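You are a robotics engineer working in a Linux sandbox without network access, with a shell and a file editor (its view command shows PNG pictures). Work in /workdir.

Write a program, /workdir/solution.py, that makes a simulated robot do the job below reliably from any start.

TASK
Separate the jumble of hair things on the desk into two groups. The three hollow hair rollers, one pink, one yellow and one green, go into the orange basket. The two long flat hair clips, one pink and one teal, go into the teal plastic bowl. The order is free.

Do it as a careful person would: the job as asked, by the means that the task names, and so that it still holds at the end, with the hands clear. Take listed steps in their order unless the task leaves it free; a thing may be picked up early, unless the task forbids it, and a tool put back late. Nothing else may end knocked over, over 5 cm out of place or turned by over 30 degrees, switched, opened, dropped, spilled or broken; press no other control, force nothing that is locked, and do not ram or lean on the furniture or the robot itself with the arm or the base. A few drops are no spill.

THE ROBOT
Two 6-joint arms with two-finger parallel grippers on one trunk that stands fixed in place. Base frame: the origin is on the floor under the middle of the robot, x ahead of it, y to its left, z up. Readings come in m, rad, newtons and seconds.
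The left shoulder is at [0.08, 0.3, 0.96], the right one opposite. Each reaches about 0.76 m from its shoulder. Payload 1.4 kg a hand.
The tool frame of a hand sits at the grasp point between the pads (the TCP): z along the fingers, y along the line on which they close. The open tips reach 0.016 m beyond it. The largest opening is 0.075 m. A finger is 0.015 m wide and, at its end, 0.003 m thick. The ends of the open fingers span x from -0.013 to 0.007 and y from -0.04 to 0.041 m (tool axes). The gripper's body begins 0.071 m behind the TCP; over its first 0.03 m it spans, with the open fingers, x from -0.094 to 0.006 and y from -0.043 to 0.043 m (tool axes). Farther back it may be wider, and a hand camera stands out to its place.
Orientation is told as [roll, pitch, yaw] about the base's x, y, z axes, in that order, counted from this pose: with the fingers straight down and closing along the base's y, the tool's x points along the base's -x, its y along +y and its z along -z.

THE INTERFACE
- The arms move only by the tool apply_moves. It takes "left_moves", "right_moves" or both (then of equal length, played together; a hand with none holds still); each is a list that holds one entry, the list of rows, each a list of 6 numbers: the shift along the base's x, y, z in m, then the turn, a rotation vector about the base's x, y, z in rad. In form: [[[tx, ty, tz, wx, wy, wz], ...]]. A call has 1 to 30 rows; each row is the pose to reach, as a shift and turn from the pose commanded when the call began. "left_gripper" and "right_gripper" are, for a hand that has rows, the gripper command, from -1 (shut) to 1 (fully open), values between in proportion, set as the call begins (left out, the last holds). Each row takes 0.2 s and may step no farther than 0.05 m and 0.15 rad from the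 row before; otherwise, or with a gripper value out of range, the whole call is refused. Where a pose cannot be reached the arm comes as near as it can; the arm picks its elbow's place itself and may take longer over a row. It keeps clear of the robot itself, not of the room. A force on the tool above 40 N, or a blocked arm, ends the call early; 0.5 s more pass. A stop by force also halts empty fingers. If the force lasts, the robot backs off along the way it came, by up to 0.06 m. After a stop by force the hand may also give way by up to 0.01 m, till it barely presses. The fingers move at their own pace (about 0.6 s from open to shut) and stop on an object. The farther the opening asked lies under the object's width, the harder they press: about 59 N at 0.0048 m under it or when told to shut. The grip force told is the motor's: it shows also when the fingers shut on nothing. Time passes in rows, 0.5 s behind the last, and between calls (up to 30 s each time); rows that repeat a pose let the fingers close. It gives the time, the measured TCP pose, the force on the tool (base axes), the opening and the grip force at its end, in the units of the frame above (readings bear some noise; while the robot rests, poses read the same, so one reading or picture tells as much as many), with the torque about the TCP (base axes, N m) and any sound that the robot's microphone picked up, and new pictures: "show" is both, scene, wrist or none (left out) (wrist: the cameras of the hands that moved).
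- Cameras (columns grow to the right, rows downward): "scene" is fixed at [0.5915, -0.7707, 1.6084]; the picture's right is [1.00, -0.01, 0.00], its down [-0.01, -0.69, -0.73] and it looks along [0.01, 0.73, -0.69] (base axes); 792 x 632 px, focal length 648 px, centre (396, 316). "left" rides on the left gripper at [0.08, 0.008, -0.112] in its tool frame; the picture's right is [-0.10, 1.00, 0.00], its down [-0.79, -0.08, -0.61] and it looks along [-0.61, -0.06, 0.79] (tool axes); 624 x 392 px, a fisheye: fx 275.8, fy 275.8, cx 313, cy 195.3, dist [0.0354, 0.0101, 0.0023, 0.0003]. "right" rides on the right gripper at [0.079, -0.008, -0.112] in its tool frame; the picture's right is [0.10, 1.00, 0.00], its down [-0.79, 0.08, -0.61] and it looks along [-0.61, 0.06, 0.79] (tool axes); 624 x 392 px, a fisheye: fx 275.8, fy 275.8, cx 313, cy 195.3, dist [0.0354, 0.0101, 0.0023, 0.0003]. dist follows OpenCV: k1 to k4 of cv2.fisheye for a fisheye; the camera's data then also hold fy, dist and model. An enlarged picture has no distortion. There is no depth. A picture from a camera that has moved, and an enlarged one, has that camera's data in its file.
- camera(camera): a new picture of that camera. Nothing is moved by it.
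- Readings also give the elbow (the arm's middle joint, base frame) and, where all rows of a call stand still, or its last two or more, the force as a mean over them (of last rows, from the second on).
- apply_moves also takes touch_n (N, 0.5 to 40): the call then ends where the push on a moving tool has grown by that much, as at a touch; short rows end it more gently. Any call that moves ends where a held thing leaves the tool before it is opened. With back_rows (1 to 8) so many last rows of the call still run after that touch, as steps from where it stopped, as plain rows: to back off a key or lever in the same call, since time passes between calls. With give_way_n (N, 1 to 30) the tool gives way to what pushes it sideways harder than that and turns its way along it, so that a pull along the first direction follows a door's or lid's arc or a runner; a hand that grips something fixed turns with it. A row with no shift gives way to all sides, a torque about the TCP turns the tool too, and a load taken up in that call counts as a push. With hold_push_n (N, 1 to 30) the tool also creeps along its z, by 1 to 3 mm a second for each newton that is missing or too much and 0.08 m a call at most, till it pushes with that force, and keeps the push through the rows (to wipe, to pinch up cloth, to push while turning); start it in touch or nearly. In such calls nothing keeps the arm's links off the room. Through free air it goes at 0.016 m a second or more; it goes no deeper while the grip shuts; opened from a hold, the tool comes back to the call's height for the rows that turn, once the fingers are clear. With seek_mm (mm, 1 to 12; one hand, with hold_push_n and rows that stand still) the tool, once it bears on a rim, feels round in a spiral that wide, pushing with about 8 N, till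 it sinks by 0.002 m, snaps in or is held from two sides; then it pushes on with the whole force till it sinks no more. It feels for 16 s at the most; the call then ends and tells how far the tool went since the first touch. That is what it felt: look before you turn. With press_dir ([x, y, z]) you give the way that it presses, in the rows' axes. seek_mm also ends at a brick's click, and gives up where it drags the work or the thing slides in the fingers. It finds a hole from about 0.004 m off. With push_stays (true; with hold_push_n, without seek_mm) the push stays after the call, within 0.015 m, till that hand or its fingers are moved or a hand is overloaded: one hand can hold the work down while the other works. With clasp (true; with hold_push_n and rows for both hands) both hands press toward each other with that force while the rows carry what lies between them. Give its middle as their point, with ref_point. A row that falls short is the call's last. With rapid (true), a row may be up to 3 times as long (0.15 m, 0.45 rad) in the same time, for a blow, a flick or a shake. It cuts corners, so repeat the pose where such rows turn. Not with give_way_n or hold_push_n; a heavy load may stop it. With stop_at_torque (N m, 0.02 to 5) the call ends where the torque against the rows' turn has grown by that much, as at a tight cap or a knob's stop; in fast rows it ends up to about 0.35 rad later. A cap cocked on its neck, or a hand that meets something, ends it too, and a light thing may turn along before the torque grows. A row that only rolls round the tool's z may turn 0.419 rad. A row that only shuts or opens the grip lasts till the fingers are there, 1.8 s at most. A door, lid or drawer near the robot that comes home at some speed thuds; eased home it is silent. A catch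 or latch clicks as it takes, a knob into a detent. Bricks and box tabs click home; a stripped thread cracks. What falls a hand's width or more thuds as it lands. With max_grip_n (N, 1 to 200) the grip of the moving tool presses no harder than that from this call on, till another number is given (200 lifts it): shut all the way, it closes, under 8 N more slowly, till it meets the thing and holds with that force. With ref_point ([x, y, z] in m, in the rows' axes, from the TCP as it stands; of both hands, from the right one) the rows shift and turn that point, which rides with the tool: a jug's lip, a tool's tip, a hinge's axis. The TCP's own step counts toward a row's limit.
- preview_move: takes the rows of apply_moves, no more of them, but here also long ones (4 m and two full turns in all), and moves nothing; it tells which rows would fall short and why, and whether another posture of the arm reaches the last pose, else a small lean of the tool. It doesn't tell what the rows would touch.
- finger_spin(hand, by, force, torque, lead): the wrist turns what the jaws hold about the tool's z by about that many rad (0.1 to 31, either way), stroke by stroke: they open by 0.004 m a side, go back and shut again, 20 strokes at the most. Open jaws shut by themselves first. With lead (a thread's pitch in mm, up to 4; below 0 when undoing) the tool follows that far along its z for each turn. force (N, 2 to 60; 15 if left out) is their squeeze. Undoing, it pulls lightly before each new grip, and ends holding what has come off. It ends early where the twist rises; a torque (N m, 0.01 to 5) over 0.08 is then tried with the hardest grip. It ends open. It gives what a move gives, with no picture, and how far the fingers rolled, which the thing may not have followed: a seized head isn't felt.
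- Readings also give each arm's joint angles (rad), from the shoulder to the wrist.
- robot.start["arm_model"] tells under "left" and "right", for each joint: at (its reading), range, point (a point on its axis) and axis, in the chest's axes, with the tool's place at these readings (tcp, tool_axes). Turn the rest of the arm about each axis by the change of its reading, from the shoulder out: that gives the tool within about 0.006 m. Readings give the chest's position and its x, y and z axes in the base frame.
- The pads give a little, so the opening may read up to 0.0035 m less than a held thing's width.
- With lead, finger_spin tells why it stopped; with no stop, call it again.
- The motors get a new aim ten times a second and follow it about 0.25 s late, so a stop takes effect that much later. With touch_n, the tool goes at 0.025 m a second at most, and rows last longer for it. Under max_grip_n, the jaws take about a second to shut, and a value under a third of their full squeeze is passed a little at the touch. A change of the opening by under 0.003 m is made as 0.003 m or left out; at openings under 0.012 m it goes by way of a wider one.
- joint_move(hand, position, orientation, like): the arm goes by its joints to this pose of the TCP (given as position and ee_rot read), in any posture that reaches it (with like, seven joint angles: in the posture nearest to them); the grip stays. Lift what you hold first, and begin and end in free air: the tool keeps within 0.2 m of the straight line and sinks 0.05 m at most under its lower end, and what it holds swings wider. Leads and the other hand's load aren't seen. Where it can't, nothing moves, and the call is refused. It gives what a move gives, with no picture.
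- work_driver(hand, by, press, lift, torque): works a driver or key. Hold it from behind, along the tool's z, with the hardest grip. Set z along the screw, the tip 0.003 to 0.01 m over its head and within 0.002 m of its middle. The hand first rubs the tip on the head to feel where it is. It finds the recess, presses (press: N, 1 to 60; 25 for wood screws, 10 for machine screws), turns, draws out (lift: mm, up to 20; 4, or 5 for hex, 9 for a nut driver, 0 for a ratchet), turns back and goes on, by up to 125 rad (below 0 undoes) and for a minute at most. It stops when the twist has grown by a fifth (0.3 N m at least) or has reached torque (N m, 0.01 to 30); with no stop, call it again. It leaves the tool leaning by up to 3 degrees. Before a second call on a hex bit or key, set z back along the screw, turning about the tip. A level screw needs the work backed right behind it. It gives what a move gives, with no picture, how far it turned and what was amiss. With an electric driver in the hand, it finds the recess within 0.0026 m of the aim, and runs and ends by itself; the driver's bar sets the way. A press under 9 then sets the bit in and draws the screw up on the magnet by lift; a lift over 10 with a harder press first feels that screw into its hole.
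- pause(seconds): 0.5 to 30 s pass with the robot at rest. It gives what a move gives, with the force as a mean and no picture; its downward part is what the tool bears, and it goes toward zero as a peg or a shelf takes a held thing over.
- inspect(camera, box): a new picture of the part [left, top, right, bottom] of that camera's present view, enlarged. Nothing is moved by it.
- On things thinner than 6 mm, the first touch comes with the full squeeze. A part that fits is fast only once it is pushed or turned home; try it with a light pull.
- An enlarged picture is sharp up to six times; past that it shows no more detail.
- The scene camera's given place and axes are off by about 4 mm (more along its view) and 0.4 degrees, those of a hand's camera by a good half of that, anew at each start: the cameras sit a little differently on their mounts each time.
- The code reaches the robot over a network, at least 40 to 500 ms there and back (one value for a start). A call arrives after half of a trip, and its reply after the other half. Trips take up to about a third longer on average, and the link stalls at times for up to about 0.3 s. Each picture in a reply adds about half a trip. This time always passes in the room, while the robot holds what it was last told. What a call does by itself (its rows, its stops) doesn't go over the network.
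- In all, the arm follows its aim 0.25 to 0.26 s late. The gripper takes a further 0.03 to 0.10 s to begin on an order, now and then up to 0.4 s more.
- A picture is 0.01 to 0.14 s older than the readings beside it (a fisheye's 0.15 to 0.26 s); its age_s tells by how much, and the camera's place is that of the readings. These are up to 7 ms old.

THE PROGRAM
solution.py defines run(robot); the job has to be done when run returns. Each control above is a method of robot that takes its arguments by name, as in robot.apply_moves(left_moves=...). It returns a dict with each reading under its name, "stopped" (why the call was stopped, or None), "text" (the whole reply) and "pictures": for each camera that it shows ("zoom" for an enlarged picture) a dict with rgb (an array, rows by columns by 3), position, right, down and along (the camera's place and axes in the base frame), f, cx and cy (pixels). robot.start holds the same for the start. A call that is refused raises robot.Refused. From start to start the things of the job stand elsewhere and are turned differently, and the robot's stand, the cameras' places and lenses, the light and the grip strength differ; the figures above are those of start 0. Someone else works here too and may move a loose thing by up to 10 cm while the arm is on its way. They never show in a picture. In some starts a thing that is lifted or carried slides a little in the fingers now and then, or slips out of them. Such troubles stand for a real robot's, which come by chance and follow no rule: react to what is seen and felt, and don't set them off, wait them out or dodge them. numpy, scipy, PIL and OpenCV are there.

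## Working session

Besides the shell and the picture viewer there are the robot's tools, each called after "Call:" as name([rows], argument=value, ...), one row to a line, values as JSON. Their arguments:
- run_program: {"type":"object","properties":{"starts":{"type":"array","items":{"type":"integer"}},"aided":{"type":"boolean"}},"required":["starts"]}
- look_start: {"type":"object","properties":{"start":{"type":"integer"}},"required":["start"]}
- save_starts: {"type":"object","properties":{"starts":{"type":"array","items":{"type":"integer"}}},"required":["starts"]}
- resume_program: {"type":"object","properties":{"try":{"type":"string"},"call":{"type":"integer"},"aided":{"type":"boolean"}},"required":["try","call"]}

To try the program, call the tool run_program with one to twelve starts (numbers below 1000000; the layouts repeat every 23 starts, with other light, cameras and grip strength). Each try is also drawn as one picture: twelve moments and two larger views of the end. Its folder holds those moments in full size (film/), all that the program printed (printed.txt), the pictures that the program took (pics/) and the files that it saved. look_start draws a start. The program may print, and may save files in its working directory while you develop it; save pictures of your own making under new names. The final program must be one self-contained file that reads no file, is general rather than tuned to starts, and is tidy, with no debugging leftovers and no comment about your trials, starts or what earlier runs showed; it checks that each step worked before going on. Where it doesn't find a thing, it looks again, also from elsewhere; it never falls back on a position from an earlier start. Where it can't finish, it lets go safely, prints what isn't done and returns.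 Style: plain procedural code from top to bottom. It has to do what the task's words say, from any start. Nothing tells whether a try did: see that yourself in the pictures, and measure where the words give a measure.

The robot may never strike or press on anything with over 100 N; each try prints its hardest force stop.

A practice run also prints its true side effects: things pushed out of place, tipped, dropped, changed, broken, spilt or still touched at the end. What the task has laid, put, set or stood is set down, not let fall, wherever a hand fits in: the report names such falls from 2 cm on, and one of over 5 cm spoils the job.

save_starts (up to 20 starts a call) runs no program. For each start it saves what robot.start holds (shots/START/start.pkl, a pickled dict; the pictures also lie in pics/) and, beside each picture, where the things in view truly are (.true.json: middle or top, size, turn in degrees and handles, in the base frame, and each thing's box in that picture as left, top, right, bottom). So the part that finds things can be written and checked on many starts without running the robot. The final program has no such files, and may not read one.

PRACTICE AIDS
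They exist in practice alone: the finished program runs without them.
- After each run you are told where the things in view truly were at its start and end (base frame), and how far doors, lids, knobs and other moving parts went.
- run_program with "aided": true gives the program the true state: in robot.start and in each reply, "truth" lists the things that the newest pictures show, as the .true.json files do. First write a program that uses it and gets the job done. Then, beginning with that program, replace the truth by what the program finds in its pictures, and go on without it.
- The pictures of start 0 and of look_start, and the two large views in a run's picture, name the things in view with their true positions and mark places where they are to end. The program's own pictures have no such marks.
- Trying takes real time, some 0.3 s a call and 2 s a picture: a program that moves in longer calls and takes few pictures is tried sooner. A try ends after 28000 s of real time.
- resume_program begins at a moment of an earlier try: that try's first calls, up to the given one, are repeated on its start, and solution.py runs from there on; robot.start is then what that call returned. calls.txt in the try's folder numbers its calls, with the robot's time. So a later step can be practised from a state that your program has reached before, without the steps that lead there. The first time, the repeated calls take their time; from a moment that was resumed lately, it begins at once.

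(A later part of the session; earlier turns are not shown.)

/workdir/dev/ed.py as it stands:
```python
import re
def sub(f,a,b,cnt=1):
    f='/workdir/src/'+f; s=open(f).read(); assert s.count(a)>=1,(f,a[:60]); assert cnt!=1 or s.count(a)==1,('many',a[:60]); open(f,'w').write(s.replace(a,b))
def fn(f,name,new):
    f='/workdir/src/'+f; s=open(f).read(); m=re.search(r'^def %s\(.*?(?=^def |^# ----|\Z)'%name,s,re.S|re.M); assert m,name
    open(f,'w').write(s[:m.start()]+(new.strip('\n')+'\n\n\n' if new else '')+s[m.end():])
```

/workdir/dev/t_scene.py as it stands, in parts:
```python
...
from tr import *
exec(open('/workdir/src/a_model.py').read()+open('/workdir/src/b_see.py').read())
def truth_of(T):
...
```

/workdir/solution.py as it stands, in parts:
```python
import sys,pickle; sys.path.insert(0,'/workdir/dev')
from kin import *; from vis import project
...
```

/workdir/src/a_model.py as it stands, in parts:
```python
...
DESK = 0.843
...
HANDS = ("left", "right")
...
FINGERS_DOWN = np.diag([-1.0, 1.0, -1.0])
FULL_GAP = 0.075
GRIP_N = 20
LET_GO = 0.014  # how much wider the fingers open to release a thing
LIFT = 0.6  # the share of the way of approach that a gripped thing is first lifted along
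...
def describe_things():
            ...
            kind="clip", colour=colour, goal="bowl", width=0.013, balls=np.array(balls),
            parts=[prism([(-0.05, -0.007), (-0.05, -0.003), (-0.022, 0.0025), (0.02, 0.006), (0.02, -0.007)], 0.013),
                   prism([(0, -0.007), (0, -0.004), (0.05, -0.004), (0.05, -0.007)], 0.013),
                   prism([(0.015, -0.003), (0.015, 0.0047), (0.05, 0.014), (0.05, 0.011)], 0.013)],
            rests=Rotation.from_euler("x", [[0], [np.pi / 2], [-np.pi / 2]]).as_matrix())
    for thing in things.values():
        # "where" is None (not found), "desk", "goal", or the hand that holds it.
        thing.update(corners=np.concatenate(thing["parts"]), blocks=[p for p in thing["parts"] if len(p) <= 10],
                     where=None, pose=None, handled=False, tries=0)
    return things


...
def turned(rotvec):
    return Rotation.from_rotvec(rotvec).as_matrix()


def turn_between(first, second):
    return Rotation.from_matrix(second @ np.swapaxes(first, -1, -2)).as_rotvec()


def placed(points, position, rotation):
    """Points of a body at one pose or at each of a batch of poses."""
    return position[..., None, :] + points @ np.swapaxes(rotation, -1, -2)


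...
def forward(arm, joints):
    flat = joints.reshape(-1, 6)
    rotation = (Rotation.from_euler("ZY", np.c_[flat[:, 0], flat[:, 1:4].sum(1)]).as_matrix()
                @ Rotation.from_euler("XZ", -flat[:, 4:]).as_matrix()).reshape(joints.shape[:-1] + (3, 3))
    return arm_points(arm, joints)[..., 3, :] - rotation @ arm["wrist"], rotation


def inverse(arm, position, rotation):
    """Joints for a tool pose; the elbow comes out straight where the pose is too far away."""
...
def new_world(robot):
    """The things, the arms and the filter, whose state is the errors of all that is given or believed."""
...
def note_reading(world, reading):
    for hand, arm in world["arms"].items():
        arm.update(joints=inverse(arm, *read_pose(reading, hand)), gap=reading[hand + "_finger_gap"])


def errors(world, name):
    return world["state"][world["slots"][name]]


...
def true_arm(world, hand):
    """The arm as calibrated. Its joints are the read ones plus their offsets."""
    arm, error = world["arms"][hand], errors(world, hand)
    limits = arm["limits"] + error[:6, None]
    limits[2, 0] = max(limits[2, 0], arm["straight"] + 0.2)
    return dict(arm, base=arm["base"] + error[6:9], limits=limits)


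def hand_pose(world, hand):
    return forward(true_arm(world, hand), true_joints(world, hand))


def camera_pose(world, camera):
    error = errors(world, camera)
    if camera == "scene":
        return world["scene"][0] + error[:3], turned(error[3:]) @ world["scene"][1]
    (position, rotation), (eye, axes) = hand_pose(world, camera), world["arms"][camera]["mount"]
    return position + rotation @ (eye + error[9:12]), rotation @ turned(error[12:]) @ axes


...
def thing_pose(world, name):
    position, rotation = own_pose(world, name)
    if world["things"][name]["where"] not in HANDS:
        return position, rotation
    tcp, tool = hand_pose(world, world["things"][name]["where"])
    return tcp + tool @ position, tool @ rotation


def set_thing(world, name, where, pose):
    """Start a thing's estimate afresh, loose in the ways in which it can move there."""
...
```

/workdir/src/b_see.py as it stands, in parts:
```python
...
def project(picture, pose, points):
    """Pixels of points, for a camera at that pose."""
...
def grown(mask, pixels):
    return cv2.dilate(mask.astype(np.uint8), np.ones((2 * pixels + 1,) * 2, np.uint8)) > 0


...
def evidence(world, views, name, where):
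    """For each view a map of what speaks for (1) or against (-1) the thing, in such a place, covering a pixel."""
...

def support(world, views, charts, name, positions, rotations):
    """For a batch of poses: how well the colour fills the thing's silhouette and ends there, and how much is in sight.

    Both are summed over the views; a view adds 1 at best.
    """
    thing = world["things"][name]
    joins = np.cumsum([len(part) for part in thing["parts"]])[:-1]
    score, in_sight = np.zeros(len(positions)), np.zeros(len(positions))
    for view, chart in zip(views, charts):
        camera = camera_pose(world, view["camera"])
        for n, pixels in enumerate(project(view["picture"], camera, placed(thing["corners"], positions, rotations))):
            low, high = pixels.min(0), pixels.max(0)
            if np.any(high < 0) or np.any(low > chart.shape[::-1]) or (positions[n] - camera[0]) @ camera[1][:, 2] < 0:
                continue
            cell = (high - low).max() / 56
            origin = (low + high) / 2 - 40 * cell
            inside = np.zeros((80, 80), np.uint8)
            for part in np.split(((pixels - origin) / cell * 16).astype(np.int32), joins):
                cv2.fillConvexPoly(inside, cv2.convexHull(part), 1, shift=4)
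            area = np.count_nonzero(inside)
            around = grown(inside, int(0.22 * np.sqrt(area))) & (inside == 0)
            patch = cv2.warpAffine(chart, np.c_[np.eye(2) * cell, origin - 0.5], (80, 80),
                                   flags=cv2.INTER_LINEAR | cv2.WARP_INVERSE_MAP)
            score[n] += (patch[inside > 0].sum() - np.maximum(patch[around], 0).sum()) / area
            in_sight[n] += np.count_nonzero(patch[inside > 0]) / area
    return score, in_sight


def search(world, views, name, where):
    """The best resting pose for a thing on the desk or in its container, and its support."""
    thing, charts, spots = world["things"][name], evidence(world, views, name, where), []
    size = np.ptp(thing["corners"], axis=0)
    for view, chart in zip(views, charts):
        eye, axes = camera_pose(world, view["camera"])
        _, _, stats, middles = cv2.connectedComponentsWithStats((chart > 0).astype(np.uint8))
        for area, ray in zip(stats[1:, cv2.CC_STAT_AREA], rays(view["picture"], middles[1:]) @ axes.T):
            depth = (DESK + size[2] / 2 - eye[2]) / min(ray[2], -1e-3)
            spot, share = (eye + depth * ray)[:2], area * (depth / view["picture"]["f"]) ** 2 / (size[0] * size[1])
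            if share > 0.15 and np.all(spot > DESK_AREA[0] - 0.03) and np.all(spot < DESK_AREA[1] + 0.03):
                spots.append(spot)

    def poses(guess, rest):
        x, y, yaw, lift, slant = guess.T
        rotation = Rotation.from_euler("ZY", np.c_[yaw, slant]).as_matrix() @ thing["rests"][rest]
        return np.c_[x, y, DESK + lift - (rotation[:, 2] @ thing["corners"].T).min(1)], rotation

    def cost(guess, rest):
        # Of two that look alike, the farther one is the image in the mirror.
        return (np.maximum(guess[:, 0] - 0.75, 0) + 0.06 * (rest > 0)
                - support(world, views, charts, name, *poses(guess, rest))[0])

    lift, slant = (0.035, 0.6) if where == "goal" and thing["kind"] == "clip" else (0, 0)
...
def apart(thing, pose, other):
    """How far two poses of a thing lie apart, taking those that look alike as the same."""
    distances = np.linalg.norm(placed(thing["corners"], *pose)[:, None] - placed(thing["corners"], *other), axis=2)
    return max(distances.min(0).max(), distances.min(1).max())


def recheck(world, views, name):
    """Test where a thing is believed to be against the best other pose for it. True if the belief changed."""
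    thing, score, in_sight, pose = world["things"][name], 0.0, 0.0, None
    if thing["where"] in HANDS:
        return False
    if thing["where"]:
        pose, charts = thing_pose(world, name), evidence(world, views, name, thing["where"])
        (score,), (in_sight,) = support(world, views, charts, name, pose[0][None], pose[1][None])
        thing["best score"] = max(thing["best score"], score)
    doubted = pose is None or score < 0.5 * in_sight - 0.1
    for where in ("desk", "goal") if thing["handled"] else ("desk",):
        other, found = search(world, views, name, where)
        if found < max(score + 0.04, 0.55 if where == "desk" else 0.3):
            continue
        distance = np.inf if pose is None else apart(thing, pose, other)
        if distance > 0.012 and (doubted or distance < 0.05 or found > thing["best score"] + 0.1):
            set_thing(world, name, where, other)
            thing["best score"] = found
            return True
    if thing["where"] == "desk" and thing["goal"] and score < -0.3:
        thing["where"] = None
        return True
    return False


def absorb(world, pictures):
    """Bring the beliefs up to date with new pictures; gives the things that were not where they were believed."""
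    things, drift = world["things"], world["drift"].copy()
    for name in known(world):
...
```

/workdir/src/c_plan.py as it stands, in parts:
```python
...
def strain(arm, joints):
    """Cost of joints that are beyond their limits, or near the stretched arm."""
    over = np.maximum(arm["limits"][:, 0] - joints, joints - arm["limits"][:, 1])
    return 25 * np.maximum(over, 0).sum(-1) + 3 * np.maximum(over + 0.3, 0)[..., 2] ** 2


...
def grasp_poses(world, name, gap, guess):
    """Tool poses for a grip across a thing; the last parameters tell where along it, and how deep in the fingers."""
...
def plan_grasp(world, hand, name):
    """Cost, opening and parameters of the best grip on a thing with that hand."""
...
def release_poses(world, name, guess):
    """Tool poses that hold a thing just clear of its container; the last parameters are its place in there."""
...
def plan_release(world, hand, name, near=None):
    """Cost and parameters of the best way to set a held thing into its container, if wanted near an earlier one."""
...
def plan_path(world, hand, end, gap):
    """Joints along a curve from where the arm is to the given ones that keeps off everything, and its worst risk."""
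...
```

```bash
cd /workdir && python3 - <<'EOF'
import sys; sys.path.insert(0,'/workdir/dev')
from ed import *
fn('b_see.py','support','''
def support(world, views, charts, name, positions, rotations):
    """For a batch of poses: how well the colour fills the thing's silhouette and ends there, and how much is in sight.

    Both are summed over the views; one that shows the thing's whole side adds about 1.
    """
    thing = world["things"][name]
    joins = np.cumsum([len(part) for part in thing["parts"]])[:-1]
    score, in_sight = np.zeros(len(positions)), np.zeros(len(positions))
    for view, chart in zip(views, charts):
        camera = camera_pose(world, view["camera"])
        for n, pixels in enumerate(project(view["picture"], camera, placed(thing["corners"], positions, rotations))):
            low, high, offset = pixels.min(0), pixels.max(0), positions[n] - camera[0]
            if np.any(high < 0) or np.any(low > chart.shape[::-1]) or offset @ camera[1][:, 2] < 0:
                continue
            cell = (high - low).max() / 56
            origin = (low + high) / 2 - 40 * cell
            inside = np.zeros((80, 80), np.uint8)
            for part in np.split(((pixels - origin) / cell * 16).astype(np.int32), joins):
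                cv2.fillConvexPoly(inside, cv2.convexHull(part), 1, shift=4)
            around = grown(inside, int(0.22 * np.sqrt(np.count_nonzero(inside)))) & (inside == 0)
            patch = cv2.warpAffine(chart, np.c_[np.eye(2) * cell, origin - 0.5], (80, 80),
                                   flags=cv2.INTER_LINEAR | cv2.WARP_INVERSE_MAP)
            share = (cell * np.linalg.norm(offset) / view["picture"]["f"]) ** 2 / thing["area"]
            gain = share * (patch[inside > 0].sum() - np.maximum(patch[around], 0).sum())
            # A view that speaks against the pose counts less, for something unknown may be in the way.
            weight = 1 if gain > 0 else 0.4
            score[n] += weight * gain
            in_sight[n] += weight * share * np.count_nonzero(patch[inside > 0])
    return score, in_sight
''')
sub('b_see.py','''area * (depth / view["picture"]["f"]) ** 2 / (size[0] * size[1])''','''area * (depth / view["picture"]["f"]) ** 2 / thing["area"]''')
sub('b_see.py','''        return (np.maximum(guess[:, 0] - 0.75, 0) + 0.06 * (rest > 0)
                - support(world, views, charts, name, *poses(guess, rest))[0])
''','''        likely = 1 if rest == 0 else 0.95 if thing["handled"] else 0.7
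        return np.maximum(guess[:, 0] - 0.75, 0) - likely * support(world, views, charts, name, *poses(guess, rest))[0]
''')
sub('a_model.py','''                     where=None, pose=None, handled=False, tries=0)
''','''                     where=None, pose=None, handled=False, tries=0)
        thing["area"] = np.ptp(thing["corners"], axis=0)[:2].prod()
''')
fn('b_see.py','recheck','''
def recheck(world, views, name):
    """Test where a thing is believed to be against the best other pose for it. True if the belief changed."""
    thing, score, in_sight, pose = world["things"][name], 0.0, 0.0, None
    if thing["where"] in HANDS:
        return False
    if thing["where"]:
        pose, charts = thing_pose(world, name), evidence(world, views, name, thing["where"])
        (score,), (in_sight,) = support(world, views, charts, name, pose[0][None], pose[1][None])
        thing["best score"] = max(thing["best score"], score)
        thing["seen"] = score, in_sight
        if score > max(0.75 * in_sight, 0.5):
            return False
    doubted = pose is None or score < 0.5 * in_sight - 0.05
    for where in ("desk", "goal") if thing["handled"] else ("desk",):
        other, found = search(world, views, name, where)
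        if found < max(1.08 * score + 0.04, 0.45 if where == "desk" else 0.3):
            continue
        distance = np.inf if pose is None else apart(thing, pose, other)
        if distance > 0.012 and (doubted or distance < 0.05 or found > thing["best score"]):
            set_thing(world, name, where, other)
            thing["best score"] = found
            return True
    if thing["where"] == "desk" and thing["goal"] and score < -0.15:
        thing["where"] = None
        return True
    return False
''')
EOF
cat > src/d_act.py <<'EOF'
# ---------------------------------------------------------------- moving

def command(world, **arguments):
    """One call of apply_moves; true if it ran to its end."""
    try:
        reading = world["robot"].apply_moves(**arguments)
    except world["robot"].Refused:
        return False
    note_reading(world, reading)
    return not reading["stopped"]


def rows_along(world, hand, path, count=None, pace=1.0):
    """Evenly spaced rows that take the tool from where it is read through a path of true joints."""
    arm = world["arms"][hand]
    joints = np.vstack([arm["joints"], path - errors(world, hand)[:6]])
    positions, rotations = forward(arm, joints)
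    steps = np.maximum(np.linalg.norm(np.diff(positions, axis=0), axis=1) / 0.025,
                       np.linalg.norm(turn_between(rotations[:-1], rotations[1:]), axis=1) / 0.1)
    progress = np.r_[0, np.cumsum(steps + 1e-9)]
    stops = np.linspace(0, progress[-1], 1 + (count or min(int(progress[-1] / pace) + 1, 30)))[1:]
    position, rotation = forward(arm, np.column_stack([np.interp(stops, progress, angle) for angle in joints.T]))
    return [np.c_[position - positions[0], turn_between(rotations[0], rotation)].tolist()]


def follow(world, hand, path, pace=1.0):
    return command(world, **{hand + "_moves": rows_along(world, hand, path, pace=pace)})


def line_to(world, hand, position, rotation):
    start, turn = hand_pose(world, hand)
    share = np.linspace(0, 1, 13)[1:, None]
    return inverse(true_arm(world, hand), start + share * (position - start),
                   turned(share * turn_between(turn, rotation)) @ turn)


def settle(world, hand, position, rotation, tolerance):
    """Go straight to a pose, and make up for what the soft joints fall short by. True if the tool got there."""
    for step in range(6):
        tcp, tool = hand_pose(world, hand)
        miss = np.linalg.norm(tcp - position) + 0.04 * np.linalg.norm(turn_between(tool, rotation))
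        if miss < tolerance or step == 5:
            return miss < tolerance + 0.006
        follow(world, hand, line_to(world, hand, position, rotation), pace=0.5)


def set_gap(world, hand, gap):
    command(world, **{hand + "_moves": STILL, hand + "_gripper": float(min(2 * gap / FULL_GAP - 1, 1))},
            max_grip_n=GRIP_N)


def look(world, hands):
    """Look from the scene camera and these hands till all is at rest; gives the things that were not as believed."""
    changed = set()
    for _ in range(3):
        reading = world["robot"].apply_moves(show="both", **{hand + "_moves": STILL for hand in hands})
        note_reading(world, reading)
        news = absorb(world, reading["pictures"])
        changed.update(news)
        if not news:
            break
    return changed


def travel(world, hand, position, rotation, leg=0.11):
    """Take a clear path to a pose, with a look after each leg. False once anything has turned out otherwise."""
    arm = true_arm(world, hand)
    path, danger = plan_path(world, hand, inverse(arm, position, rotation), world["arms"][hand]["gap"])
    if danger > 2:
        return False
    way = np.cumsum(np.linalg.norm(np.diff(forward(arm, path)[0], axis=0), axis=1))
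    legs = int(way[-1] / leg) + 1
    for part in np.split(path[1:], np.searchsorted(way, way[-1] * np.arange(1, legs) / legs)):
        arrived = follow(world, hand, part)
        if look(world, [hand]) or not arrived:
            return False
    return True


def lookout(hand, x=0.45, y=0.27, z=1.07, tilt=0.44, inward=0.0):
    """A pose high above the desk from which a hand's camera sees its side of it."""
    side = 1 if hand == "left" else -1
    return np.array([x, side * y, z]), Rotation.from_euler("ZY", [-side * inward, -tilt]).as_matrix() @ FINGERS_DOWN


def raise_hands(world):
    """Both hands go up from where they start, and only then forward to their lookouts."""
    moves = {}
    for hand in HANDS:
        above = line_to(world, hand, *lookout(hand, x=hand_pose(world, hand)[0][0], z=1.03, tilt=0.2))
        path = np.vstack([above, inverse(true_arm(world, hand), *lookout(hand))])
        moves[hand + "_moves"] = rows_along(world, hand, path, count=18)
    command(world, **moves)


def withdraw(world, hand, pose=None):
    """Take a hand to a lookout, unless it is there."""
    position, rotation = pose or lookout(hand)
    if np.linalg.norm(hand_pose(world, hand)[0] - position) > 0.05:
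        end = inverse(true_arm(world, hand), position, rotation)
        follow(world, hand, plan_path(world, hand, end, world["arms"][hand]["gap"])[0])


# ---------------------------------------------------------------- the job

def holds(world, hand, name):
    """Whether the fingers are still on a thing that they took; if not, it has to be found again."""
    thing = world["things"][name]
    if world["arms"][hand]["gap"] < 0.4 * thing["width"]:
        thing["where"] = None
    return thing["where"] == hand


def take_in_hand(world, hand, name):
    """Believe a thing held: shutting has centred it between the pads and turned it along them."""
    (position, rotation), (tcp, tool) = thing_pose(world, name), hand_pose(world, hand)
    position, rotation = (position - tcp) @ tool, tool.T @ rotation
    if world["things"][name]["kind"] == "clip":
        face = rotation[:, 1 + np.abs(rotation[1, 1:]).argmax()]
        square = np.cross(face, [0, np.sign(face[1]), 0])
    else:
        square = np.cross(rotation[:, 0], rotation[:, 0] * [1, 0, 1])
    set_thing(world, name, hand, (position * [1, 0, 1], turned(square) @ rotation))


def pick(world, hand, name, gap, grasp):
    """Grip a thing and lift it a little. True if it is held."""
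    thing = world["things"][name]

    def target():
        return [part[0] for part in grasp_poses(world, name, gap, grasp[None])]

    set_gap(world, hand, gap)
    tcp, tool, back = target()
    if not travel(world, hand, tcp + back, tool):
        return False
    for share in (0.55, 0.1):
        tcp, tool, back = target()
        arrived = settle(world, hand, tcp + share * back, tool, 0.004)
        if name in look(world, [hand]) or not arrived:
            settle(world, hand, tcp + back, tool, 0.015)
            return False
    thing["tries"] += 1
    tcp, tool, back = target()
    settle(world, hand, tcp, tool, 0.0015)
    set_gap(world, hand, 0)
    thing["handled"] = True
    if not 0.4 * thing["width"] < world["arms"][hand]["gap"] < thing["width"] + 0.008:
        set_gap(world, hand, gap)
        settle(world, hand, tcp + back, tool, 0.015)
        look(world, [hand])
        return False
    take_in_hand(world, hand, name)
    settle(world, hand, tcp + LIFT * back, tool, 0.015)
    held = holds(world, hand, name)
    look(world, [hand])
    return held


def place(world, hand, name):
    """Carry a held thing to its container, lower it till it all but rests, let go and back off."""
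    thing = world["things"][name]
    for _ in range(8):
        if not holds(world, hand, name):
            return
        release = plan_release(world, hand, name)[1]
        tcp, tool, back = (part[0] for part in release_poses(world, name, release[None]))
        if not travel(world, hand, tcp + back, tool):
            continue
        for share in (0.3, 0):
            release = plan_release(world, hand, name, near=release)[1]
            tcp, tool, back = (part[0] for part in release_poses(world, name, release[None]))
            settle(world, hand, tcp + share * back, tool, 0.002 + 0.01 * share)
            if not holds(world, hand, name) or thing["goal"] in look(world, [hand]):
                settle(world, hand, tcp + back, tool, 0.015)
                break
        else:
            set_thing(world, name, "goal", thing_pose(world, name))
            set_gap(world, hand, world["arms"][hand]["gap"] + LET_GO)
            settle(world, hand, tcp + back, tool, 0.015)
            return


def next_grasp(world):
    """The easiest grip on any thing that is still to be put away: hand, thing, opening, parameters."""
    things, plans = world["things"], []
    for name, thing in things.items():
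        if thing["goal"] and thing["where"] == "desk" and things[thing["goal"]]["where"] and thing["tries"] < 6:
            ends = np.array([thing_pose(world, name)[0], thing_pose(world, thing["goal"])[0]])
            hand = min(HANDS, key=lambda h: np.linalg.norm(ends - world["arms"][h]["base"], axis=1).max())
            cost, gap, grasp = plan_grasp(world, hand, name)
            plans.append((cost + 10 * (thing["kind"] == "clip"), hand, name, gap, grasp))
    return min(plans, key=lambda plan: plan[0])[1:] if plans else None


def run(robot):
    world = new_world(robot)
    absorb(world, {"scene": robot.start["pictures"]["scene"]})
    raise_hands(world)
    look(world, HANDS)
    for _ in range(20):
        plan = next_grasp(world)
        if not plan:
            break
        hand, name = plan[:2]
        withdraw(world, HANDS[1 - HANDS.index(hand)])
        if pick(world, *plan):
            place(world, hand, name)
            look(world, [hand])
    for hand in HANDS:
        withdraw(world, hand)
    look(world, HANDS)
    for name, thing in world["things"].items():
        if thing["goal"] and thing["where"] != "goal":
            print(f"Not done: the {name} is not in the {thing['goal']}.")
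EOF
cat > dev/suffix.py <<'EOF'


# ================================================================ DEV ONLY
import sys as _sys, time as _time, pickle as _pickle
_sys.path.insert(0, '/workdir/dev')
import devlog as _devlog
run = _devlog.wrap(globals())
EOF
cat > dev/devlog.py <<'EOF'
import time,pickle,traceback,numpy as np,copy
def truth_of(T,DESK=0.843):
    out={}; clips=[t for t in T if t['name']=='sectioning clip']
    for t in T:
        n=t['name']
        if 'size' not in t: continue
        c=np.array(t['centre']); a=np.radians(t['yaw'])
        if n=='hair roller': n={0.036:'pink',0.04:'green',0.03:'yellow'}.get(min(t['size']),'x')+' roller'
        elif n=='roller basket': n='basket'; c[2]=DESK
        elif n=='tint bowl': n='bowl'; c=c-0.0175*np.array([np.cos(a),np.sin(a),0]); c[2]=DESK
        elif n=='hair pins box': n='pin box'; c[2]=DESK
        elif n=='sectioning clip' and len(clips)==2: n='pink clip' if t is clips[0] else 'teal clip'; c[2]+=0.003
        else: continue
        out[n]=(c,a,t.get('tilt',0))
    return out
def short(n): return {'basket':'BA','bowl':'BO','pin box':'PB'}.get(n) or n[0]+n.split()[1][0]
def report(G,w,tr):
    o=[]
    for n,t in w['things'].items():
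        s=short(n)
        if not t['where']: o.append(s+':NONE'); continue
        s+={'desk':'','goal':'@G'}.get(t['where'],'@H')
        p,R=G['thing_pose'](w,n)
        if n not in tr: s+=':?'
        else:
            s+=':%.0f,%.0f,%.0f'%tuple((p-tr[n][0])*1000)
            if t['kind']=='roller': s+='/t%.0f(%d)'%(np.degrees(np.arccos(min(1,abs(R[2,0])))),tr[n][2]) if (R[2,0]<0.99 or tr[n][2]) else ''
            elif n!='basket':
                s+='/%.0f'%(((np.degrees(np.arctan2(R[1,0],R[0,0])-tr[n][1])+90)%(180 if n=='pin box' else 360))-90)
                if R[2,2]<0.99 or tr[n][2]: s+='/t%.0f(%d)'%(np.degrees(np.arccos(min(1,R[2,2]))),tr[n][2])
            elif tr[n][2]: s+='/TILT%d'%tr[n][2]
        if 'seen' in t and t['where'] in('desk','goal'): s+='[%.1f/%.1f]'%t['seen']
        o.append(s)
    return ' '.join(o).replace('-0,','0,').replace(',-0',',0')
def wrap(G):
    run=G['run']; S=dict(tr={},t=0,n=0,f=None,replies=[],snaps={})
    def log(*a):
        print('#%d %.0fs'%(S['n'],S['t']),*a,file=S['f'],flush=True)
    G['_log']=log
    def hook(name,after):
        if name not in G: return
        f=G[name]
        def g(*a,**k):
            t=time.process_time(); r=f(*a,**k); after(r,time.process_time()-t,*a,**k); return r
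        G[name]=g
    f0=G['absorb']
    def absorb(w,p):
        S['snaps'][S['n']]=pickle.dumps({k:v for k,v in w.items() if k!='robot'}); return f0(w,p)
    G['absorb']=absorb
    hook('absorb',lambda r,dt,w,p:log('LOOK',''.join(c[0] for c in p),'%.1f'%dt,report(G,w,S['tr']),('CHANGED '+str(r)) if r else ''))
    hook('plan_grasp',lambda r,dt,w,h,n,*a,**k:log('grasp',h,n,'%.2f gap%.0f'%(r[0],r[1]*1e3),np.round(r[2],3)))
    hook('plan_release',lambda r,dt,w,h,n,*a,**k:log('release',n,'%.2f'%r[0],np.round(r[1],3)))
    hook('plan_path',lambda r,dt,w,h,*a,**k:log('path',h,'risk %.2f'%r[1]))
    hook('settle',lambda r,dt,w,h,p,R,tol,*a,**k:log('settle',h,r,'tol%.1f'%(tol*1e3),'at',np.round(p,3),'miss',np.round((G['hand_pose'](w,h)[0]-p)*1e3,1),'%.1fdeg'%np.degrees(np.linalg.norm(G['turn_between'](G['hand_pose'](w,h)[1],R))),'F',S['r'][h+'_ft_force']))
    hook('set_gap',lambda r,dt,w,h,g:log('gap',h,'%.1f -> %.1f'%(g*1e3,w['arms'][h]['gap']*1e3),S['r'][h+'_gripper_force']))
    hook('pick',lambda r,dt,w,h,n,*a:log('PICK',h,n,r))
    hook('place',lambda r,dt,w,h,n,*a:log('PLACE',h,n,w['things'][n]['where']))
    class Proxy:
        def __init__(s,rb): s.rb=rb; s.start=rb.start; s.Refused=rb.Refused
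        def __getattr__(s,name):
            def call(**k):
                try: r=getattr(s.rb,name)(**k)
                except s.rb.Refused as e: log('REFUSED',e); raise
                S['n']+=1; S['t']=r.get('t',S['t']); S['r']=r
                if 'truth' in r:
                    tr=truth_of(r['truth'])
                    for n,v in tr.items():
                        if n in S['tr'] and n in('basket','bowl','pin box') and np.linalg.norm(v[0]-S['tr'][n][0])>0.003: log('  truth moved',n,np.round((v[0]-S['tr'][n][0])*1e3))
                    S['tr'].update(tr)
                if r.get('stopped'): log('STOPPED',r['stopped'])
                for key in r:
                    if 'reach' in key or 'sound' in key or 'heard' in key: log('NOTE',key,r[key])
                S['replies'].append((S['n'],name,k,{a:b for a,b in r.items() if a!='pictures'},{c:{a:b for a,b in p.items() if a!='rgb'} for c,p in r.get('pictures',{}).items()}))
                return r
            return call
    def new_run(robot):
        S.update(f=open('log.txt','w'),n=0,t=0,replies=[],snaps={},tr=truth_of(robot.start.get('truth',[]))); t=time.time()
        try: run(Proxy(robot))
        except Exception: log(traceback.format_exc()); print(traceback.format_exc()[-600:])
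        log('END real %.0fs cpu %.0fs'%(time.time()-t,time.process_time()))
        pickle.dump((S['replies'],S['snaps']),open('log.pkl','wb'))
    return new_run
EOF
cat > build.sh <<'EOF'
#!/bin/bash
cd /workdir; cat src/a_model.py src/b_see.py src/c_plan.py src/d_act.py > solution.py
[ "$1" = dev ] && cat dev/suffix.py >> solution.py
python3 -c "import ast;ast.parse(open('/workdir/solution.py').read())"; wc -l solution.py
EOF
chmod +x build.sh
python3 - <<'EOF'
import sys; sys.path.insert(0,'/workdir/dev')
from ed import *
sub('a_model.py','FULL_GAP = 0.075\n','STILL = [[[0.0] * 6]]\nFULL_GAP = 0.075\n')
EOF
./build.sh dev; cd dev; python3 - <<'EOF'
from t_plan import *
exec(open('/workdir/src/d_act.py').read())
for s in range(23):
    class Rb: start=start(s)
    w=new_world(Rb); h='left'
    above = line_to(w, h, *lookout(h, x=hand_pose(w, h)[0][0], z=1.03, tilt=0.2))
    if s<2 or hand_pose(w,h)[0][0]<0.38: print(s,hand_pose(w,h)[0].round(2),hand_pose(w,'right')[0].round(2),strain(w['arms'][h],above).max(),above[-1].round(2),inverse(w['arms'][h],*lookout(h)).round(2))
EOF
```

```text
1053 solution.py
0 [0.39 0.3  0.89] [ 0.4  -0.3   0.88] 0.0 [-0.09  0.25  1.33  1.36  0.02  0.09] [-0.08  0.28  1.15  1.27  0.04  0.08]
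1 [0.26 0.47 0.88] [ 0.4  -0.3   0.88] 0.0 [-0.14 -0.25  1.83  1.37  0.03  0.14] [-0.08  0.29  1.15  1.27  0.04  0.08]
4 [0.24 0.49 0.88] [ 0.4  -0.3   0.88] 0.0 [-0.15 -0.32  1.88  1.39  0.03  0.15] [-0.08  0.29  1.15  1.27  0.04  0.08]
10 [0.27 0.47 0.89] [ 0.4  -0.3   0.88] 0.0 [-0.13 -0.22  1.81  1.36  0.03  0.13] [-0.08  0.29  1.15  1.27  0.04  0.07]
13 [0.26 0.47 0.88] [ 0.4  -0.3   0.88] 0.0 [-0.14 -0.25  1.83  1.37  0.03  0.14] [-0.08  0.29  1.15  1.27  0.04  0.08]
```

Call:
run_program(starts=[0], aided=true)

```text
start 0: the program ran to its end; ended at 396 s after 227 calls; force stops 0; side effects: none; picture: runs/006_start0/film.png
truly, at the start (base frame, m): hair roller middle [0.608, 0.226, 0.874], turned -90.0 degrees; roller basket middle [0.678, -0.011, 0.897], turned -87.0 degrees; hair roller middle [0.664, 0.302, 0.874], turned 70.0 degrees; hair roller middle [0.683, 0.228, 0.874], turned 99.0 degrees; sectioning clip middle [0.613, -0.235, 0.847], turned -84.0 degrees; tint bowl middle [0.665, -0.377, 0.872], turned -178.0 degrees; sectioning clip middle [0.625, -0.197, 0.847], turned -85.0 degrees; sectioning clip jaw middle [0.613, -0.242, 0.854], turned to -0.0 degrees (shut 0.0, open 24.0); sectioning clip jaw middle [0.625, -0.203, 0.854], turned to -0.0 degrees (shut 0.0, open 24.0); second station desk right drawer middle [0.676, -0.349, 0.735], slid to 0.0 (shut 0.0, open 0.25); second station desk left drawer middle [0.652, 0.075, 0.735], slid to 0.0 (shut 0.0, open 0.25); hair ties box middle [0.711, -0.51, 0.863], turned -87.0 degrees; balayage board middle [0.57, 0.645, 1.057], turned -25.0 degrees; hair oil bottle middle [0.655, -0.593, 0.908], turned -87.0 degrees; hair pins box middle [0.785, 0.296, 0.928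], turned -79.0 degrees; white cart top right drawer middle [0.535, 0.683, 0.786], slid to 0.0 (shut 0.0, open 0.304)
truly, at the end (base frame, m): hair roller middle [0.667, -0.067, 0.864], turned -85.0 degrees; roller basket middle [0.666, -0.005, 0.897], turned -87.0 degrees; hair roller middle [0.62, -0.017, 0.882], turned 38.0 degrees; hair roller middle [0.616, 0.031, 0.861], turned 153.0 degrees; sectioning clip middle [0.685, -0.373, 0.864], turned 83.0 degrees; tint bowl middle [0.666, -0.373, 0.872], turned -171.0 degrees; sectioning clip middle [0.672, -0.373, 0.867], turned -84.0 degrees; sectioning clip jaw middle [0.666, -0.38, 0.871], turned to -0.0 degrees (shut 0.0, open 24.0); sectioning clip jaw middle [0.681, -0.365, 0.867], turned to -0.0 degrees (shut 0.0, open 24.0); hair pins box middle [0.785, 0.296, 0.928], turned -79.0 degrees; balayage board middle [0.57, 0.645, 1.057], turned -25.0 degrees; hair ties box middle [0.711, -0.51, 0.863], turned -87.0 degrees; hair oil bottle middle [0.655, -0.593, 0.908], turned -87.0 degrees; second station desk right drawer middle [0.676, -0.349, 0.735], slid to 0.0 (shut 0.0, open 0.25); samples box middle [0.841, -0.244, 0.914], turned -87.0 degrees; samples box middle [0.845, -0.31, 0.914], turned -87.0 degrees
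truly, parts that move: sectioning clip jaw turns from 0 (shut) to 24 (open) degrees: -0 at the start, -0 to -0 on the way, -0 at the end; sectioning clip jaw turns from 0 (shut) to 24 (open) degrees: -0 at the start, -0 to -0 on the way, -0 at the end; second station desk right drawer slides from 0 (shut) to 250 (open) mm: 0 at the start, 0 to 0 on the way, 0 at the end; second station desk left drawer slides from 0 (shut) to 250 (open) mm: 0 at the start, 0 to 0 on the way, 0 at the end; white cart top right drawer slides from 0 (shut) to 304 (open) mm: 0 at the start, 0 to 0 on the way, 0 at the end; sectioning clip jaw turns from 0 (shut) to 24 (open) degrees: -0 at the start, -0 to -0 on the way, -0 at the end; sectioning clip jaw turns from 0 (shut) to 24 (open) degrees: -0 at the start, -0 to -0 on the way, -0 at the end; sectioning clip jaw turns from 0 (shut) to 24 (open) degrees: -0 at the start, -0 to -0 on the way, -0 at the end
Not done: the yellow roller is not in the basket.
```

View /workdir/runs/006_start0/film.png

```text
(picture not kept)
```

```bash
cd /workdir && wc runs/006_start0/log.txt && cut -c1-230 runs/006_start0/log.txt | sed -e 's/ BO:[^ ]*//; s/ PB:[^ ]*//; s/ pc[^ ]*//; s/ tc[^ ]*//' | head -130
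```

```text
  228  2975 28497 runs/006_start0/log.txt
#0 0s LOOK s 1.2 BA:12,1,0 pr:13,5,0 gr:14,6,0 yr:13,5,0 CHANGED ['basket', 'bowl', 'pin box', 'pink roller', 'green roller', 'yellow roller', 'pink clip', 'teal clip']
#2 6s LOOK srl 3.8 BA:11,2,-1[1.8/2.0] pr:13,5,0[2.9/3.4] gr:13,5,0[2.5/3.1] yr:13,4,0[1.4/1.9] 
#2 6s grasp left pink roller 0.01 gap66 [-0.155 -0.002  0.591  0.603  0.012  0.003]
#2 6s grasp left green roller 0.03 gap70 [ 0.084 -0.007  0.7    0.516  0.012  0.003]
#2 6s grasp left yellow roller 0.10 gap60 [ 0.232 -0.002  0.822  0.58   0.012  0.003]
#2 6s grasp right pink clip 0.88 gap33 [ 1.449 -0.285  0.224  0.25   0.026  0.   ]
#2 6s grasp right teal clip 2.65 gap33 [-2.032  0.324  0.019  0.25  -0.027  0.   ]
#3 13s gap left 66.0 -> 65.9 0.0
#3 13s path left risk 0.00
#5 16s LOOK sl 1.3 BA:12,1,-1[1.3/1.4] pr:14,6,0[1.8/1.9] gr:14,6,0[1.9/2.2] yr:14,4,0[1.0/1.3] 
#7 19s LOOK sl 0.7 BA:11,1,0[1.2/1.3] pr:13,6,0[1.7/1.9] gr:14,6,0[1.9/2.3] yr:14,4,0[0.9/1.1] 
#8 22s settle left True tol4.0 at [0.614 0.233 0.915] miss [-0.1 -1.9 -1.2] 0.5deg F [-5.3, 1.1, -0.3]
#9 22s LOOK sl 1.6 BA:11,1,0[1.1/1.2] pr:13,6,0[1.1/1.4] gr:14,7,0[1.8/2.3] yr:14,4,0[0.7/1.0] 
#11 26s settle left True tol4.0 at [0.62  0.232 0.888] miss [-0.9  0.2 -2.8] 0.2deg F [-10.5, 1.3, -1.7]
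#12 27s LOOK sl 2.0 BA:12,1,0[1.0/1.2] pr:14,4,0[0.9/1.1] gr:15,8,0[1.4/2.0] yr:14,4,0[0.3/0.8] 
#17 33s settle left True tol1.5 at [0.622 0.23  0.883] miss [ 0.5 -0.1 -3. ] 0.1deg F [1.1, 0.2, -0.3]
#18 36s gap left 0.0 -> 34.3 15.8
#19 38s settle left True tol15.0 at [0.614 0.232 0.918] miss [ 0.1  0.3 -3.8] 0.5deg F [3.4, -0.6, -1.1]
#20 39s LOOK sl 1.4 BA:12,1,0[1.1/1.3] pr@H:13,4,1 gr:14,7,0[1.9/2.3] yr:13,4,0[0.4/0.5] 
#20 39s PICK left pink roller True
#20 39s release pink roller 2.03 [-0.154 -0.634  0.805  0.647 -0.054 -0.054]
#20 39s path left risk 0.00
#22 43s LOOK sl 0.6 BA:12,3,-1[1.3/1.5] pr@H:11,0,2/t12(15) gr:14,4,0[2.0/2.4] yr:14,2,0[1.4/1.7] 
#24 46s LOOK sl 0.5 BA:12,3,-1[1.1/1.2] pr@H:12,-1,1/t26(29) gr:14,4,0[2.3/2.6] yr:14,2,0[1.6/1.9] 
#26 49s LOOK sl 0.5 BA:12,2,-1[1.2/1.3] pr@H:12,-1,1/t36(38) gr:14,4,0[0.7/0.8] yr:13,3,0[1.5/1.7] 
#28 52s LOOK sl 1.5 BA:11,1,-1[1.2/1.2] pr@H:12,1,2/t37(39) gr:14,3,0[0.8/1.0] yr:13,3,0[0.4/0.5] 
#28 52s release pink roller 1.98 [-0.094 -0.61   0.785  0.647 -0.055 -0.055]
#30 56s settle left True tol5.0 at [ 0.632 -0.062  0.915] miss [-0.5 -0.4 -1.9] 0.2deg F [-3.0, 0.8, 1.4]
#31 57s LOOK sl 1.2 BA:11,1,-1[1.2/1.3] pr@H:12,2,2/t36(37) gr:14,4,0[0.9/1.0] yr:14,3,0[0.9/1.1] 
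#31 57s release pink roller 1.92 [-0.072 -0.595  0.758  0.647 -0.056 -0.054]
#33 60s settle left True tol2.0 at [ 0.636 -0.064  0.899] miss [ 0.  -0.7 -1.5] 0.3deg F [-6.6, 3.5, 0.0]
#34 61s LOOK sl 1.7 BA:11,1,-1[1.2/1.3] pr@H:12,3,2/t34(36) gr:13,4,0[0.9/1.0] yr:13,3,0[0.7/1.1] 
#35 64s gap left 48.3 -> 48.4 0.1
#36 66s settle left True tol15.0 at [ 0.624 -0.055  0.947] miss [  1.6  -0.7 -11.6] 0.5deg F [7.5, -4.1, -0.2]
#36 66s PLACE left pink roller goal
#37 66s LOOK sl 1.3 BA:11,4,-1[1.1/1.2] pr@G:-42,3,33/t29(90)[-0.1/0.1] gr:14,5,0[0.8/1.1] yr:14,2,0[1.6/1.9] 
#37 66s grasp left green roller 0.03 gap70 [-0.051 -0.003  0.704  0.522  0.012  0.003]
#37 66s grasp left yellow roller 0.10 gap60 [ 0.159 -0.002  0.814  0.557  0.013  0.002]
#37 66s grasp right pink clip 0.90 gap33 [ 1.157 -0.283  0.213  0.25   0.027  0.   ]
#37 66s grasp right teal clip 2.85 gap33 [-1.57   0.338 -0.199  0.565 -0.028  0.   ]
#38 70s gap left 70.0 -> 70.6 0.0
#38 70s path left risk 0.00
#40 72s LOOK sl 0.8 BA:11,4,-1[1.2/1.3] pr@G:13,3,-2/t89(90)[-0.4/0.4] gr:13,5,0[0.1/0.2] yr:13,3,1[0.8/0.9] CHANGED ['pink roller']
#41 74s LOOK sl 0.7 BA:11,4,-1[1.2/1.3] pr@G:13,3,-2/t89(90)[0.5/0.6] gr:14,5,0[0.1/0.2] yr:13,3,1[0.8/0.9] 
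#41 74s PICK left green roller False
#41 74s grasp left green roller 0.03 gap70 [-0.002  0.001  0.705  0.534  0.012  0.003]
#41 74s grasp left yellow roller 0.10 gap60 [ 0.21  -0.004  0.821  0.484  0.012  0.002]
#41 74s grasp right pink clip 0.91 gap33 [ 0.395 -0.282  0.193  0.254  0.028  0.   ]
#41 74s grasp right teal clip 2.80 gap33 [-0.874  0.318 -0.147  0.346 -0.029  0.   ]
#42 77s gap left 70.0 -> 70.6 0.0
#42 77s path left risk 0.00
#44 80s LOOK sl 0.6 BA:12,4,-1[1.0/1.2] pr@G:11,3,-2/t89(90)[0.1/0.2] gr:14,5,0[0.0/0.1] yr:13,2,1[1.3/1.5] 
#46 83s LOOK sl 0.8 BA:12,4,-1[1.2/1.3] pr@G:11,2,-1/t89(90)[0.7/1.3] gr:15,5,0[0.9/1.1] yr:13,2,1[0.7/0.9] 
#48 86s LOOK sl 0.6 BA:12,4,-1[1.2/1.4] pr@G:11,2,-1/t90(90)[0.0/0.1] gr:15,4,0[1.5/1.7] yr:14,2,1[1.2/1.4] 
#50 89s LOOK sl 0.5 BA:12,3,-1[1.0/1.1] pr@G:10,2,-1/t90(90)[0.0/0.1] gr:14,4,0[1.9/2.2] yr:15,2,1[1.3/1.7] 
#55 94s settle left True tol4.0 at [0.668 0.306 0.913] miss [ 0.5 -0.4  4.5] 0.5deg F [-5.6, 0.0, -2.9]
#56 95s LOOK sl 0.5 BA:12,3,-1[0.9/1.1] pr@G:10,2,-1/t90(90)[0.0/0.1] gr:15,5,0[1.6/1.9] yr:15,2,1[1.4/1.7] 
#58 98s settle left True tol4.0 at [0.677 0.307 0.888] miss [ 0.7 -0.9 -0.1] 0.2deg F [-5.2, 0.3, -0.2]
#59 98s LOOK sl 0.5 BA:12,3,-1[0.8/1.1] pr@G:10,2,-1/t90(90)[0.0/0.1] gr:15,6,0[1.3/1.4] yr:15,2,1[1.2/1.6] 
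#60 100s settle left True tol1.5 at [0.679 0.308 0.882] miss [-0.7  0.3  1. ] 0.3deg F [-7.0, 0.8, 1.1]
#61 103s gap left 0.0 -> 36.3 16.1
#63 106s settle left True tol15.0 at [0.667 0.308 0.916] miss [-1.1 -0.4 -1.3] 0.3deg F [-0.3, -0.4, -1.5]
#64 106s LOOK sl 0.5 BA:12,3,-1[0.9/1.1] pr@G:9,2,-1/t90(90)[0.0/0.1] gr@H:15,6,1 yr:15,2,1[1.4/1.7] 
#64 106s PICK left green roller True
#64 106s release green roller 1.01 [-0.397 -0.036  0.862  0.653 -0.04   0.013]
#64 106s path left risk 0.00
#66 110s LOOK sl 0.5 BA:12,3,-1[1.2/1.3] pr@G:9,2,-1/t90(90)[0.0/0.1] gr@H:14,4,1/t6(6) yr:15,3,1[1.2/1.5] 
#68 113s LOOK sl 0.8 BA:12,4,-1[1.3/1.4] pr@G:10,1,0/t89(90)[0.7/1.3] gr@H:14,3,2/t11(13) yr:14,3,1[0.7/0.9] 
#70 116s LOOK sl 1.5 BA:12,4,-1[1.1/1.2] pr@G:11,1,0/t90(90)[0.7/1.4] gr@H:14,3,1/t16(16) yr:14,3,1[0.5/0.6] 
#72 120s LOOK sl 1.5 BA:11,4,-1[1.1/1.2] pr@G:11,1,0/t90(90)[0.0/0.1] gr@H:13,4,3/t11(10) yr:14,3,1[0.4/0.5] 
#72 120s release green roller 1.52 [-0.396 -0.028  0.872  0.658 -0.042  0.015]
#73 124s settle left True tol5.0 at [0.648 0.008 0.901] miss [-1.7 -2.3 -0.4] 0.6deg F [-8.7, 4.9, 0.4]
#74 124s LOOK sl 1.5 BA:11,4,-1[1.3/1.4] pr@G:11,1,0/t90(90)[0.0/0.1] gr@H:12,5,3/t13(9) yr:13,3,1[0.4/0.5] 
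#74 124s release green roller 1.56 [-0.422 -0.043  0.87   0.669 -0.045  0.015]
#79 130s settle left True tol2.0 at [0.651 0.005 0.887] miss [ 0.9 -0.1  0.3] 0.7deg F [-0.4, 0.2, 0.5]
#80 131s LOOK sl 1.4 BA:12,4,-1[1.2/1.4] pr@G:12,2,0/t90(90)[0.0/0.1] gr@H:16,4,6/t5(9) yr:14,3,1[0.4/0.5] 
#81 134s gap left 50.3 -> 50.3 0.1
#83 137s settle left True tol15.0 at [0.639 0.012 0.935] miss [-0.6 -0.3  0.4] 0.3deg F [-0.6, 0.5, -2.7]
#83 137s PLACE left green roller goal
#84 138s LOOK sl 1.6 BA:12,6,-1[1.1/1.2] pr@G:13,3,0/t90(90)[0.0/0.1] gr@G:13,-2,8[-0.1/0.4] yr:13,4,1[0.3/0.4] 
#84 138s grasp left yellow roller 0.07 gap60 [-0.119 -0.     0.81   0.604  0.012  0.003]
#84 138s grasp right pink clip 0.94 gap33 [-1.45   0.278  0.11   0.334  0.029  0.   ]
#84 138s grasp right teal clip 2.71 gap33 [-1.033  0.323  0.017  0.25  -0.028  0.   ]
#85 141s gap left 60.0 -> 60.5 0.1
#85 141s path left risk 0.00
#87 144s LOOK sl 1.5 BA:12,5,-1[1.1/1.2] pr@G:13,4,-1/t90(90)[0.7/1.0] gr@G:52,-46,-17/t84(0)[0.4/1.0] yr:15,1,1[0.8/0.9] CHANGED ['green r
#88 146s LOOK sl 1.4 BA:12,5,-1[1.1/1.2] pr@G:13,4,-1/t90(90)[0.7/1.0] gr@G:52,-45,-17/t83(0)[0.5/1.0] yr:15,1,1[0.8/0.9] 
#88 146s PICK left yellow roller False
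#88 146s grasp left yellow roller 0.07 gap60 [-0.127  0.001  0.805  0.539  0.012  0.003]
#88 146s grasp right pink clip 0.92 gap33 [ 0.321 -0.278  0.213  0.25   0.028  0.   ]
#88 146s grasp right teal clip 2.70 gap33 [-0.548  0.325  0.019  0.25  -0.028  0.   ]
#89 149s gap left 60.0 -> 60.5 0.0
#89 149s path left risk 0.00
#91 152s LOOK sl 1.3 BA:13,4,-1[1.2/1.4] pr@G:12,4,-1/t90(90)[0.2/0.4] gr@G:53,-66,-16/t89(0)[0.2/0.7] yr:14,1,1[0.6/0.7] CHANGED ['green 
#92 154s LOOK sl 1.2 BA:13,4,-1[1.2/1.4] pr@G:11,4,-1/t90(90)[0.3/0.4] gr@G:53,-65,-16/t89(0)[0.5/0.5] yr:14,1,1[0.6/0.7] 
#92 154s PICK left yellow roller False
#92 154s grasp left yellow roller 0.07 gap60 [-0.122 -0.01   0.806  0.646  0.012  0.003]
#92 154s grasp right pink clip 0.93 gap33 [ 1.576 -0.275  0.169  0.252  0.029  0.   ]
#92 154s grasp right teal clip 2.72 gap27 [-1.092  0.321  0.006  0.258 -0.028  0.   ]
#93 157s gap left 60.0 -> 60.5 0.1
#93 157s path left risk 0.00
#95 159s LOOK sl 1.0 BA:13,4,-1[1.3/1.4] pr@G:11,4,-1/t90(90)[0.1/0.1] gr@G:55,-66,-15/t84(0)[0.0/0.0] yr:14,1,1[0.9/1.1] 
#97 162s LOOK sl 0.7 BA:13,4,-1[1.1/1.2] pr@G:10,4,-1/t90(90)[0.1/0.1] gr@G:55,-66,-15/t84(0)[-0.0/0.0] yr:14,2,1[1.3/1.6] 
#98 165s settle left True tol4.0 at [0.689 0.231 0.914] miss [-0.4  0.4 -0.7] 0.6deg F [-4.7, -0.1, -0.4]
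#99 165s LOOK sl 0.9 BA:13,3,-1[1.0/1.2] pr@G:10,4,-1/t90(90)[0.1/0.1] gr@G:55,-66,-15/t84(0)[-0.0/0.0] yr:15,2,1[0.8/1.2] 
#100 168s settle left True tol4.0 at [0.698 0.23  0.888] miss [ 1.8  0.4 -1.1] 0.4deg F [-7.3, 0.3, 1.2]
#101 168s LOOK sl 0.9 BA:13,4,-1[0.9/1.1] pr@G:10,4,-1/t90(90)[0.1/0.1] gr@G:55,-66,-15/t84(0)[-0.0/0.0] yr:16,2,1[0.8/1.1] 
#105 173s settle left True tol1.5 at [0.7   0.23  0.883] miss [ 0.2 -0.2  0.8] 0.2deg F [4.4, -1.3, 0.9]
#106 176s gap left 0.0 -> 27.7 17.9
#108 178s settle left True tol15.0 at [0.69  0.231 0.917] miss [-0.1 -0.7  0.2] 0.3deg F [-4.9, 0.4, -2.8]
#109 179s LOOK sl 0.7 BA:12,4,-1[1.0/1.2] pr@G:10,4,-1/t90(90)[0.0/0.1] gr@G:55,-66,-15/t84(0)[-0.0/0.0] yr@H:15,2,1 
#109 179s PICK left yellow roller True
#109 179s release yellow roller 1.03 [-0.448 -0.037  0.815  0.572 -0.043  0.016]
#109 179s path left risk 0.00
#111 183s LOOK sl 0.9 BA:12,5,-1[1.3/1.4] pr@G:9,4,-1/t90(90)[0.1/0.1] gr@G:55,-66,-15/t84(0)[0.0/0.1] yr@H:14,2,2/t15(11) 
#113 186s LOOK sl 1.2 BA:12,5,-1[1.1/1.3] pr@G:10,4,-1/t89(90)[0.7/0.8] gr@G:55,-66,-15/t84(0)[0.3/0.5] yr@H:13,3,2/t15(14) 
#115 191s LOOK sl 1.5 BA:11,5,-1[1.1/1.2] pr@G:10,4,-1/t89(90)[0.0/0.1] gr@G:52,-61,-15/t84(0)[-0.0/0.0] yr@H:17,2,-5/t2(3) 
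#115 191s release yellow roller 0.83 [-0.46  -0.054  0.825  0.575 -0.045  0.017]
#120 199s settle left False tol5.0 at [0.641 0.013 0.904] miss [ 9.2 -4.4  2.5] 1.9deg F [-4.1, 2.2, 17.4]
#121 200s LOOK sl 2.0 BA:12,3,-1[1.2/1.3] pr@G:10,4,-1/t89(90)[0.1/0.1] gr@G:6,25,-7/t5(10)[-0.1/0.0] yr@H:21,3,-42/t3(13) CHANGED ['green ro
#122 203s LOOK sl 2.0 BA:13,3,-1[1.2/1.3] pr@G:9,3,-1/t89(90)[0.1/0.1] gr@G:6,26,-7/t6(12)[0.4/0.7] yr@H:21,3,-44/t4(12) 
#122 203s release yellow roller 5.76 [-0.496 -0.054  0.824  0.583 -0.047  0.018]
#126 210s STOPPED stopped in row 2 (left hand): the arm was blocked (hand on something outside); the commanded pose is now the measured one
#127 211s settle left False tol2.0 at [0.645 0.009 0.892] miss [ 8.8 -2.2 22.6] 2.7deg F [2.3, -1.0, 6.0]
#128 212s LOOK sl 1.5 BA:13,5,-2[1.2/1.3] pr@G:9,3,-1/t89(90)[0.0/0.1] gr@G:6,25,-6/t6(16)[0.4/0.7] yr@H:20,0,-38/t3(13) 
#129 215s gap left 41.3 -> 41.3 0.1
#130 216s   truth moved basket [-10.   5.   0.]
#131 218s settle left True tol15.0 at [0.631 0.018 0.939] miss [-2.5  1.3 -3.1] 1.3deg F [-3.1, 1.6, -3.2]
#131 218s PLACE left yellow roller goal
#132 218s LOOK sl 2.3 BA:18,0,-1[1.1/1.2] pr@G:20,-2,-1/t89(90)[0.0/0.1] gr@G:16,26,-18/t87(51)[-0.2/0.4] yr@G:19,-11,32/t7(90)[0.1/0.3] CHA
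```

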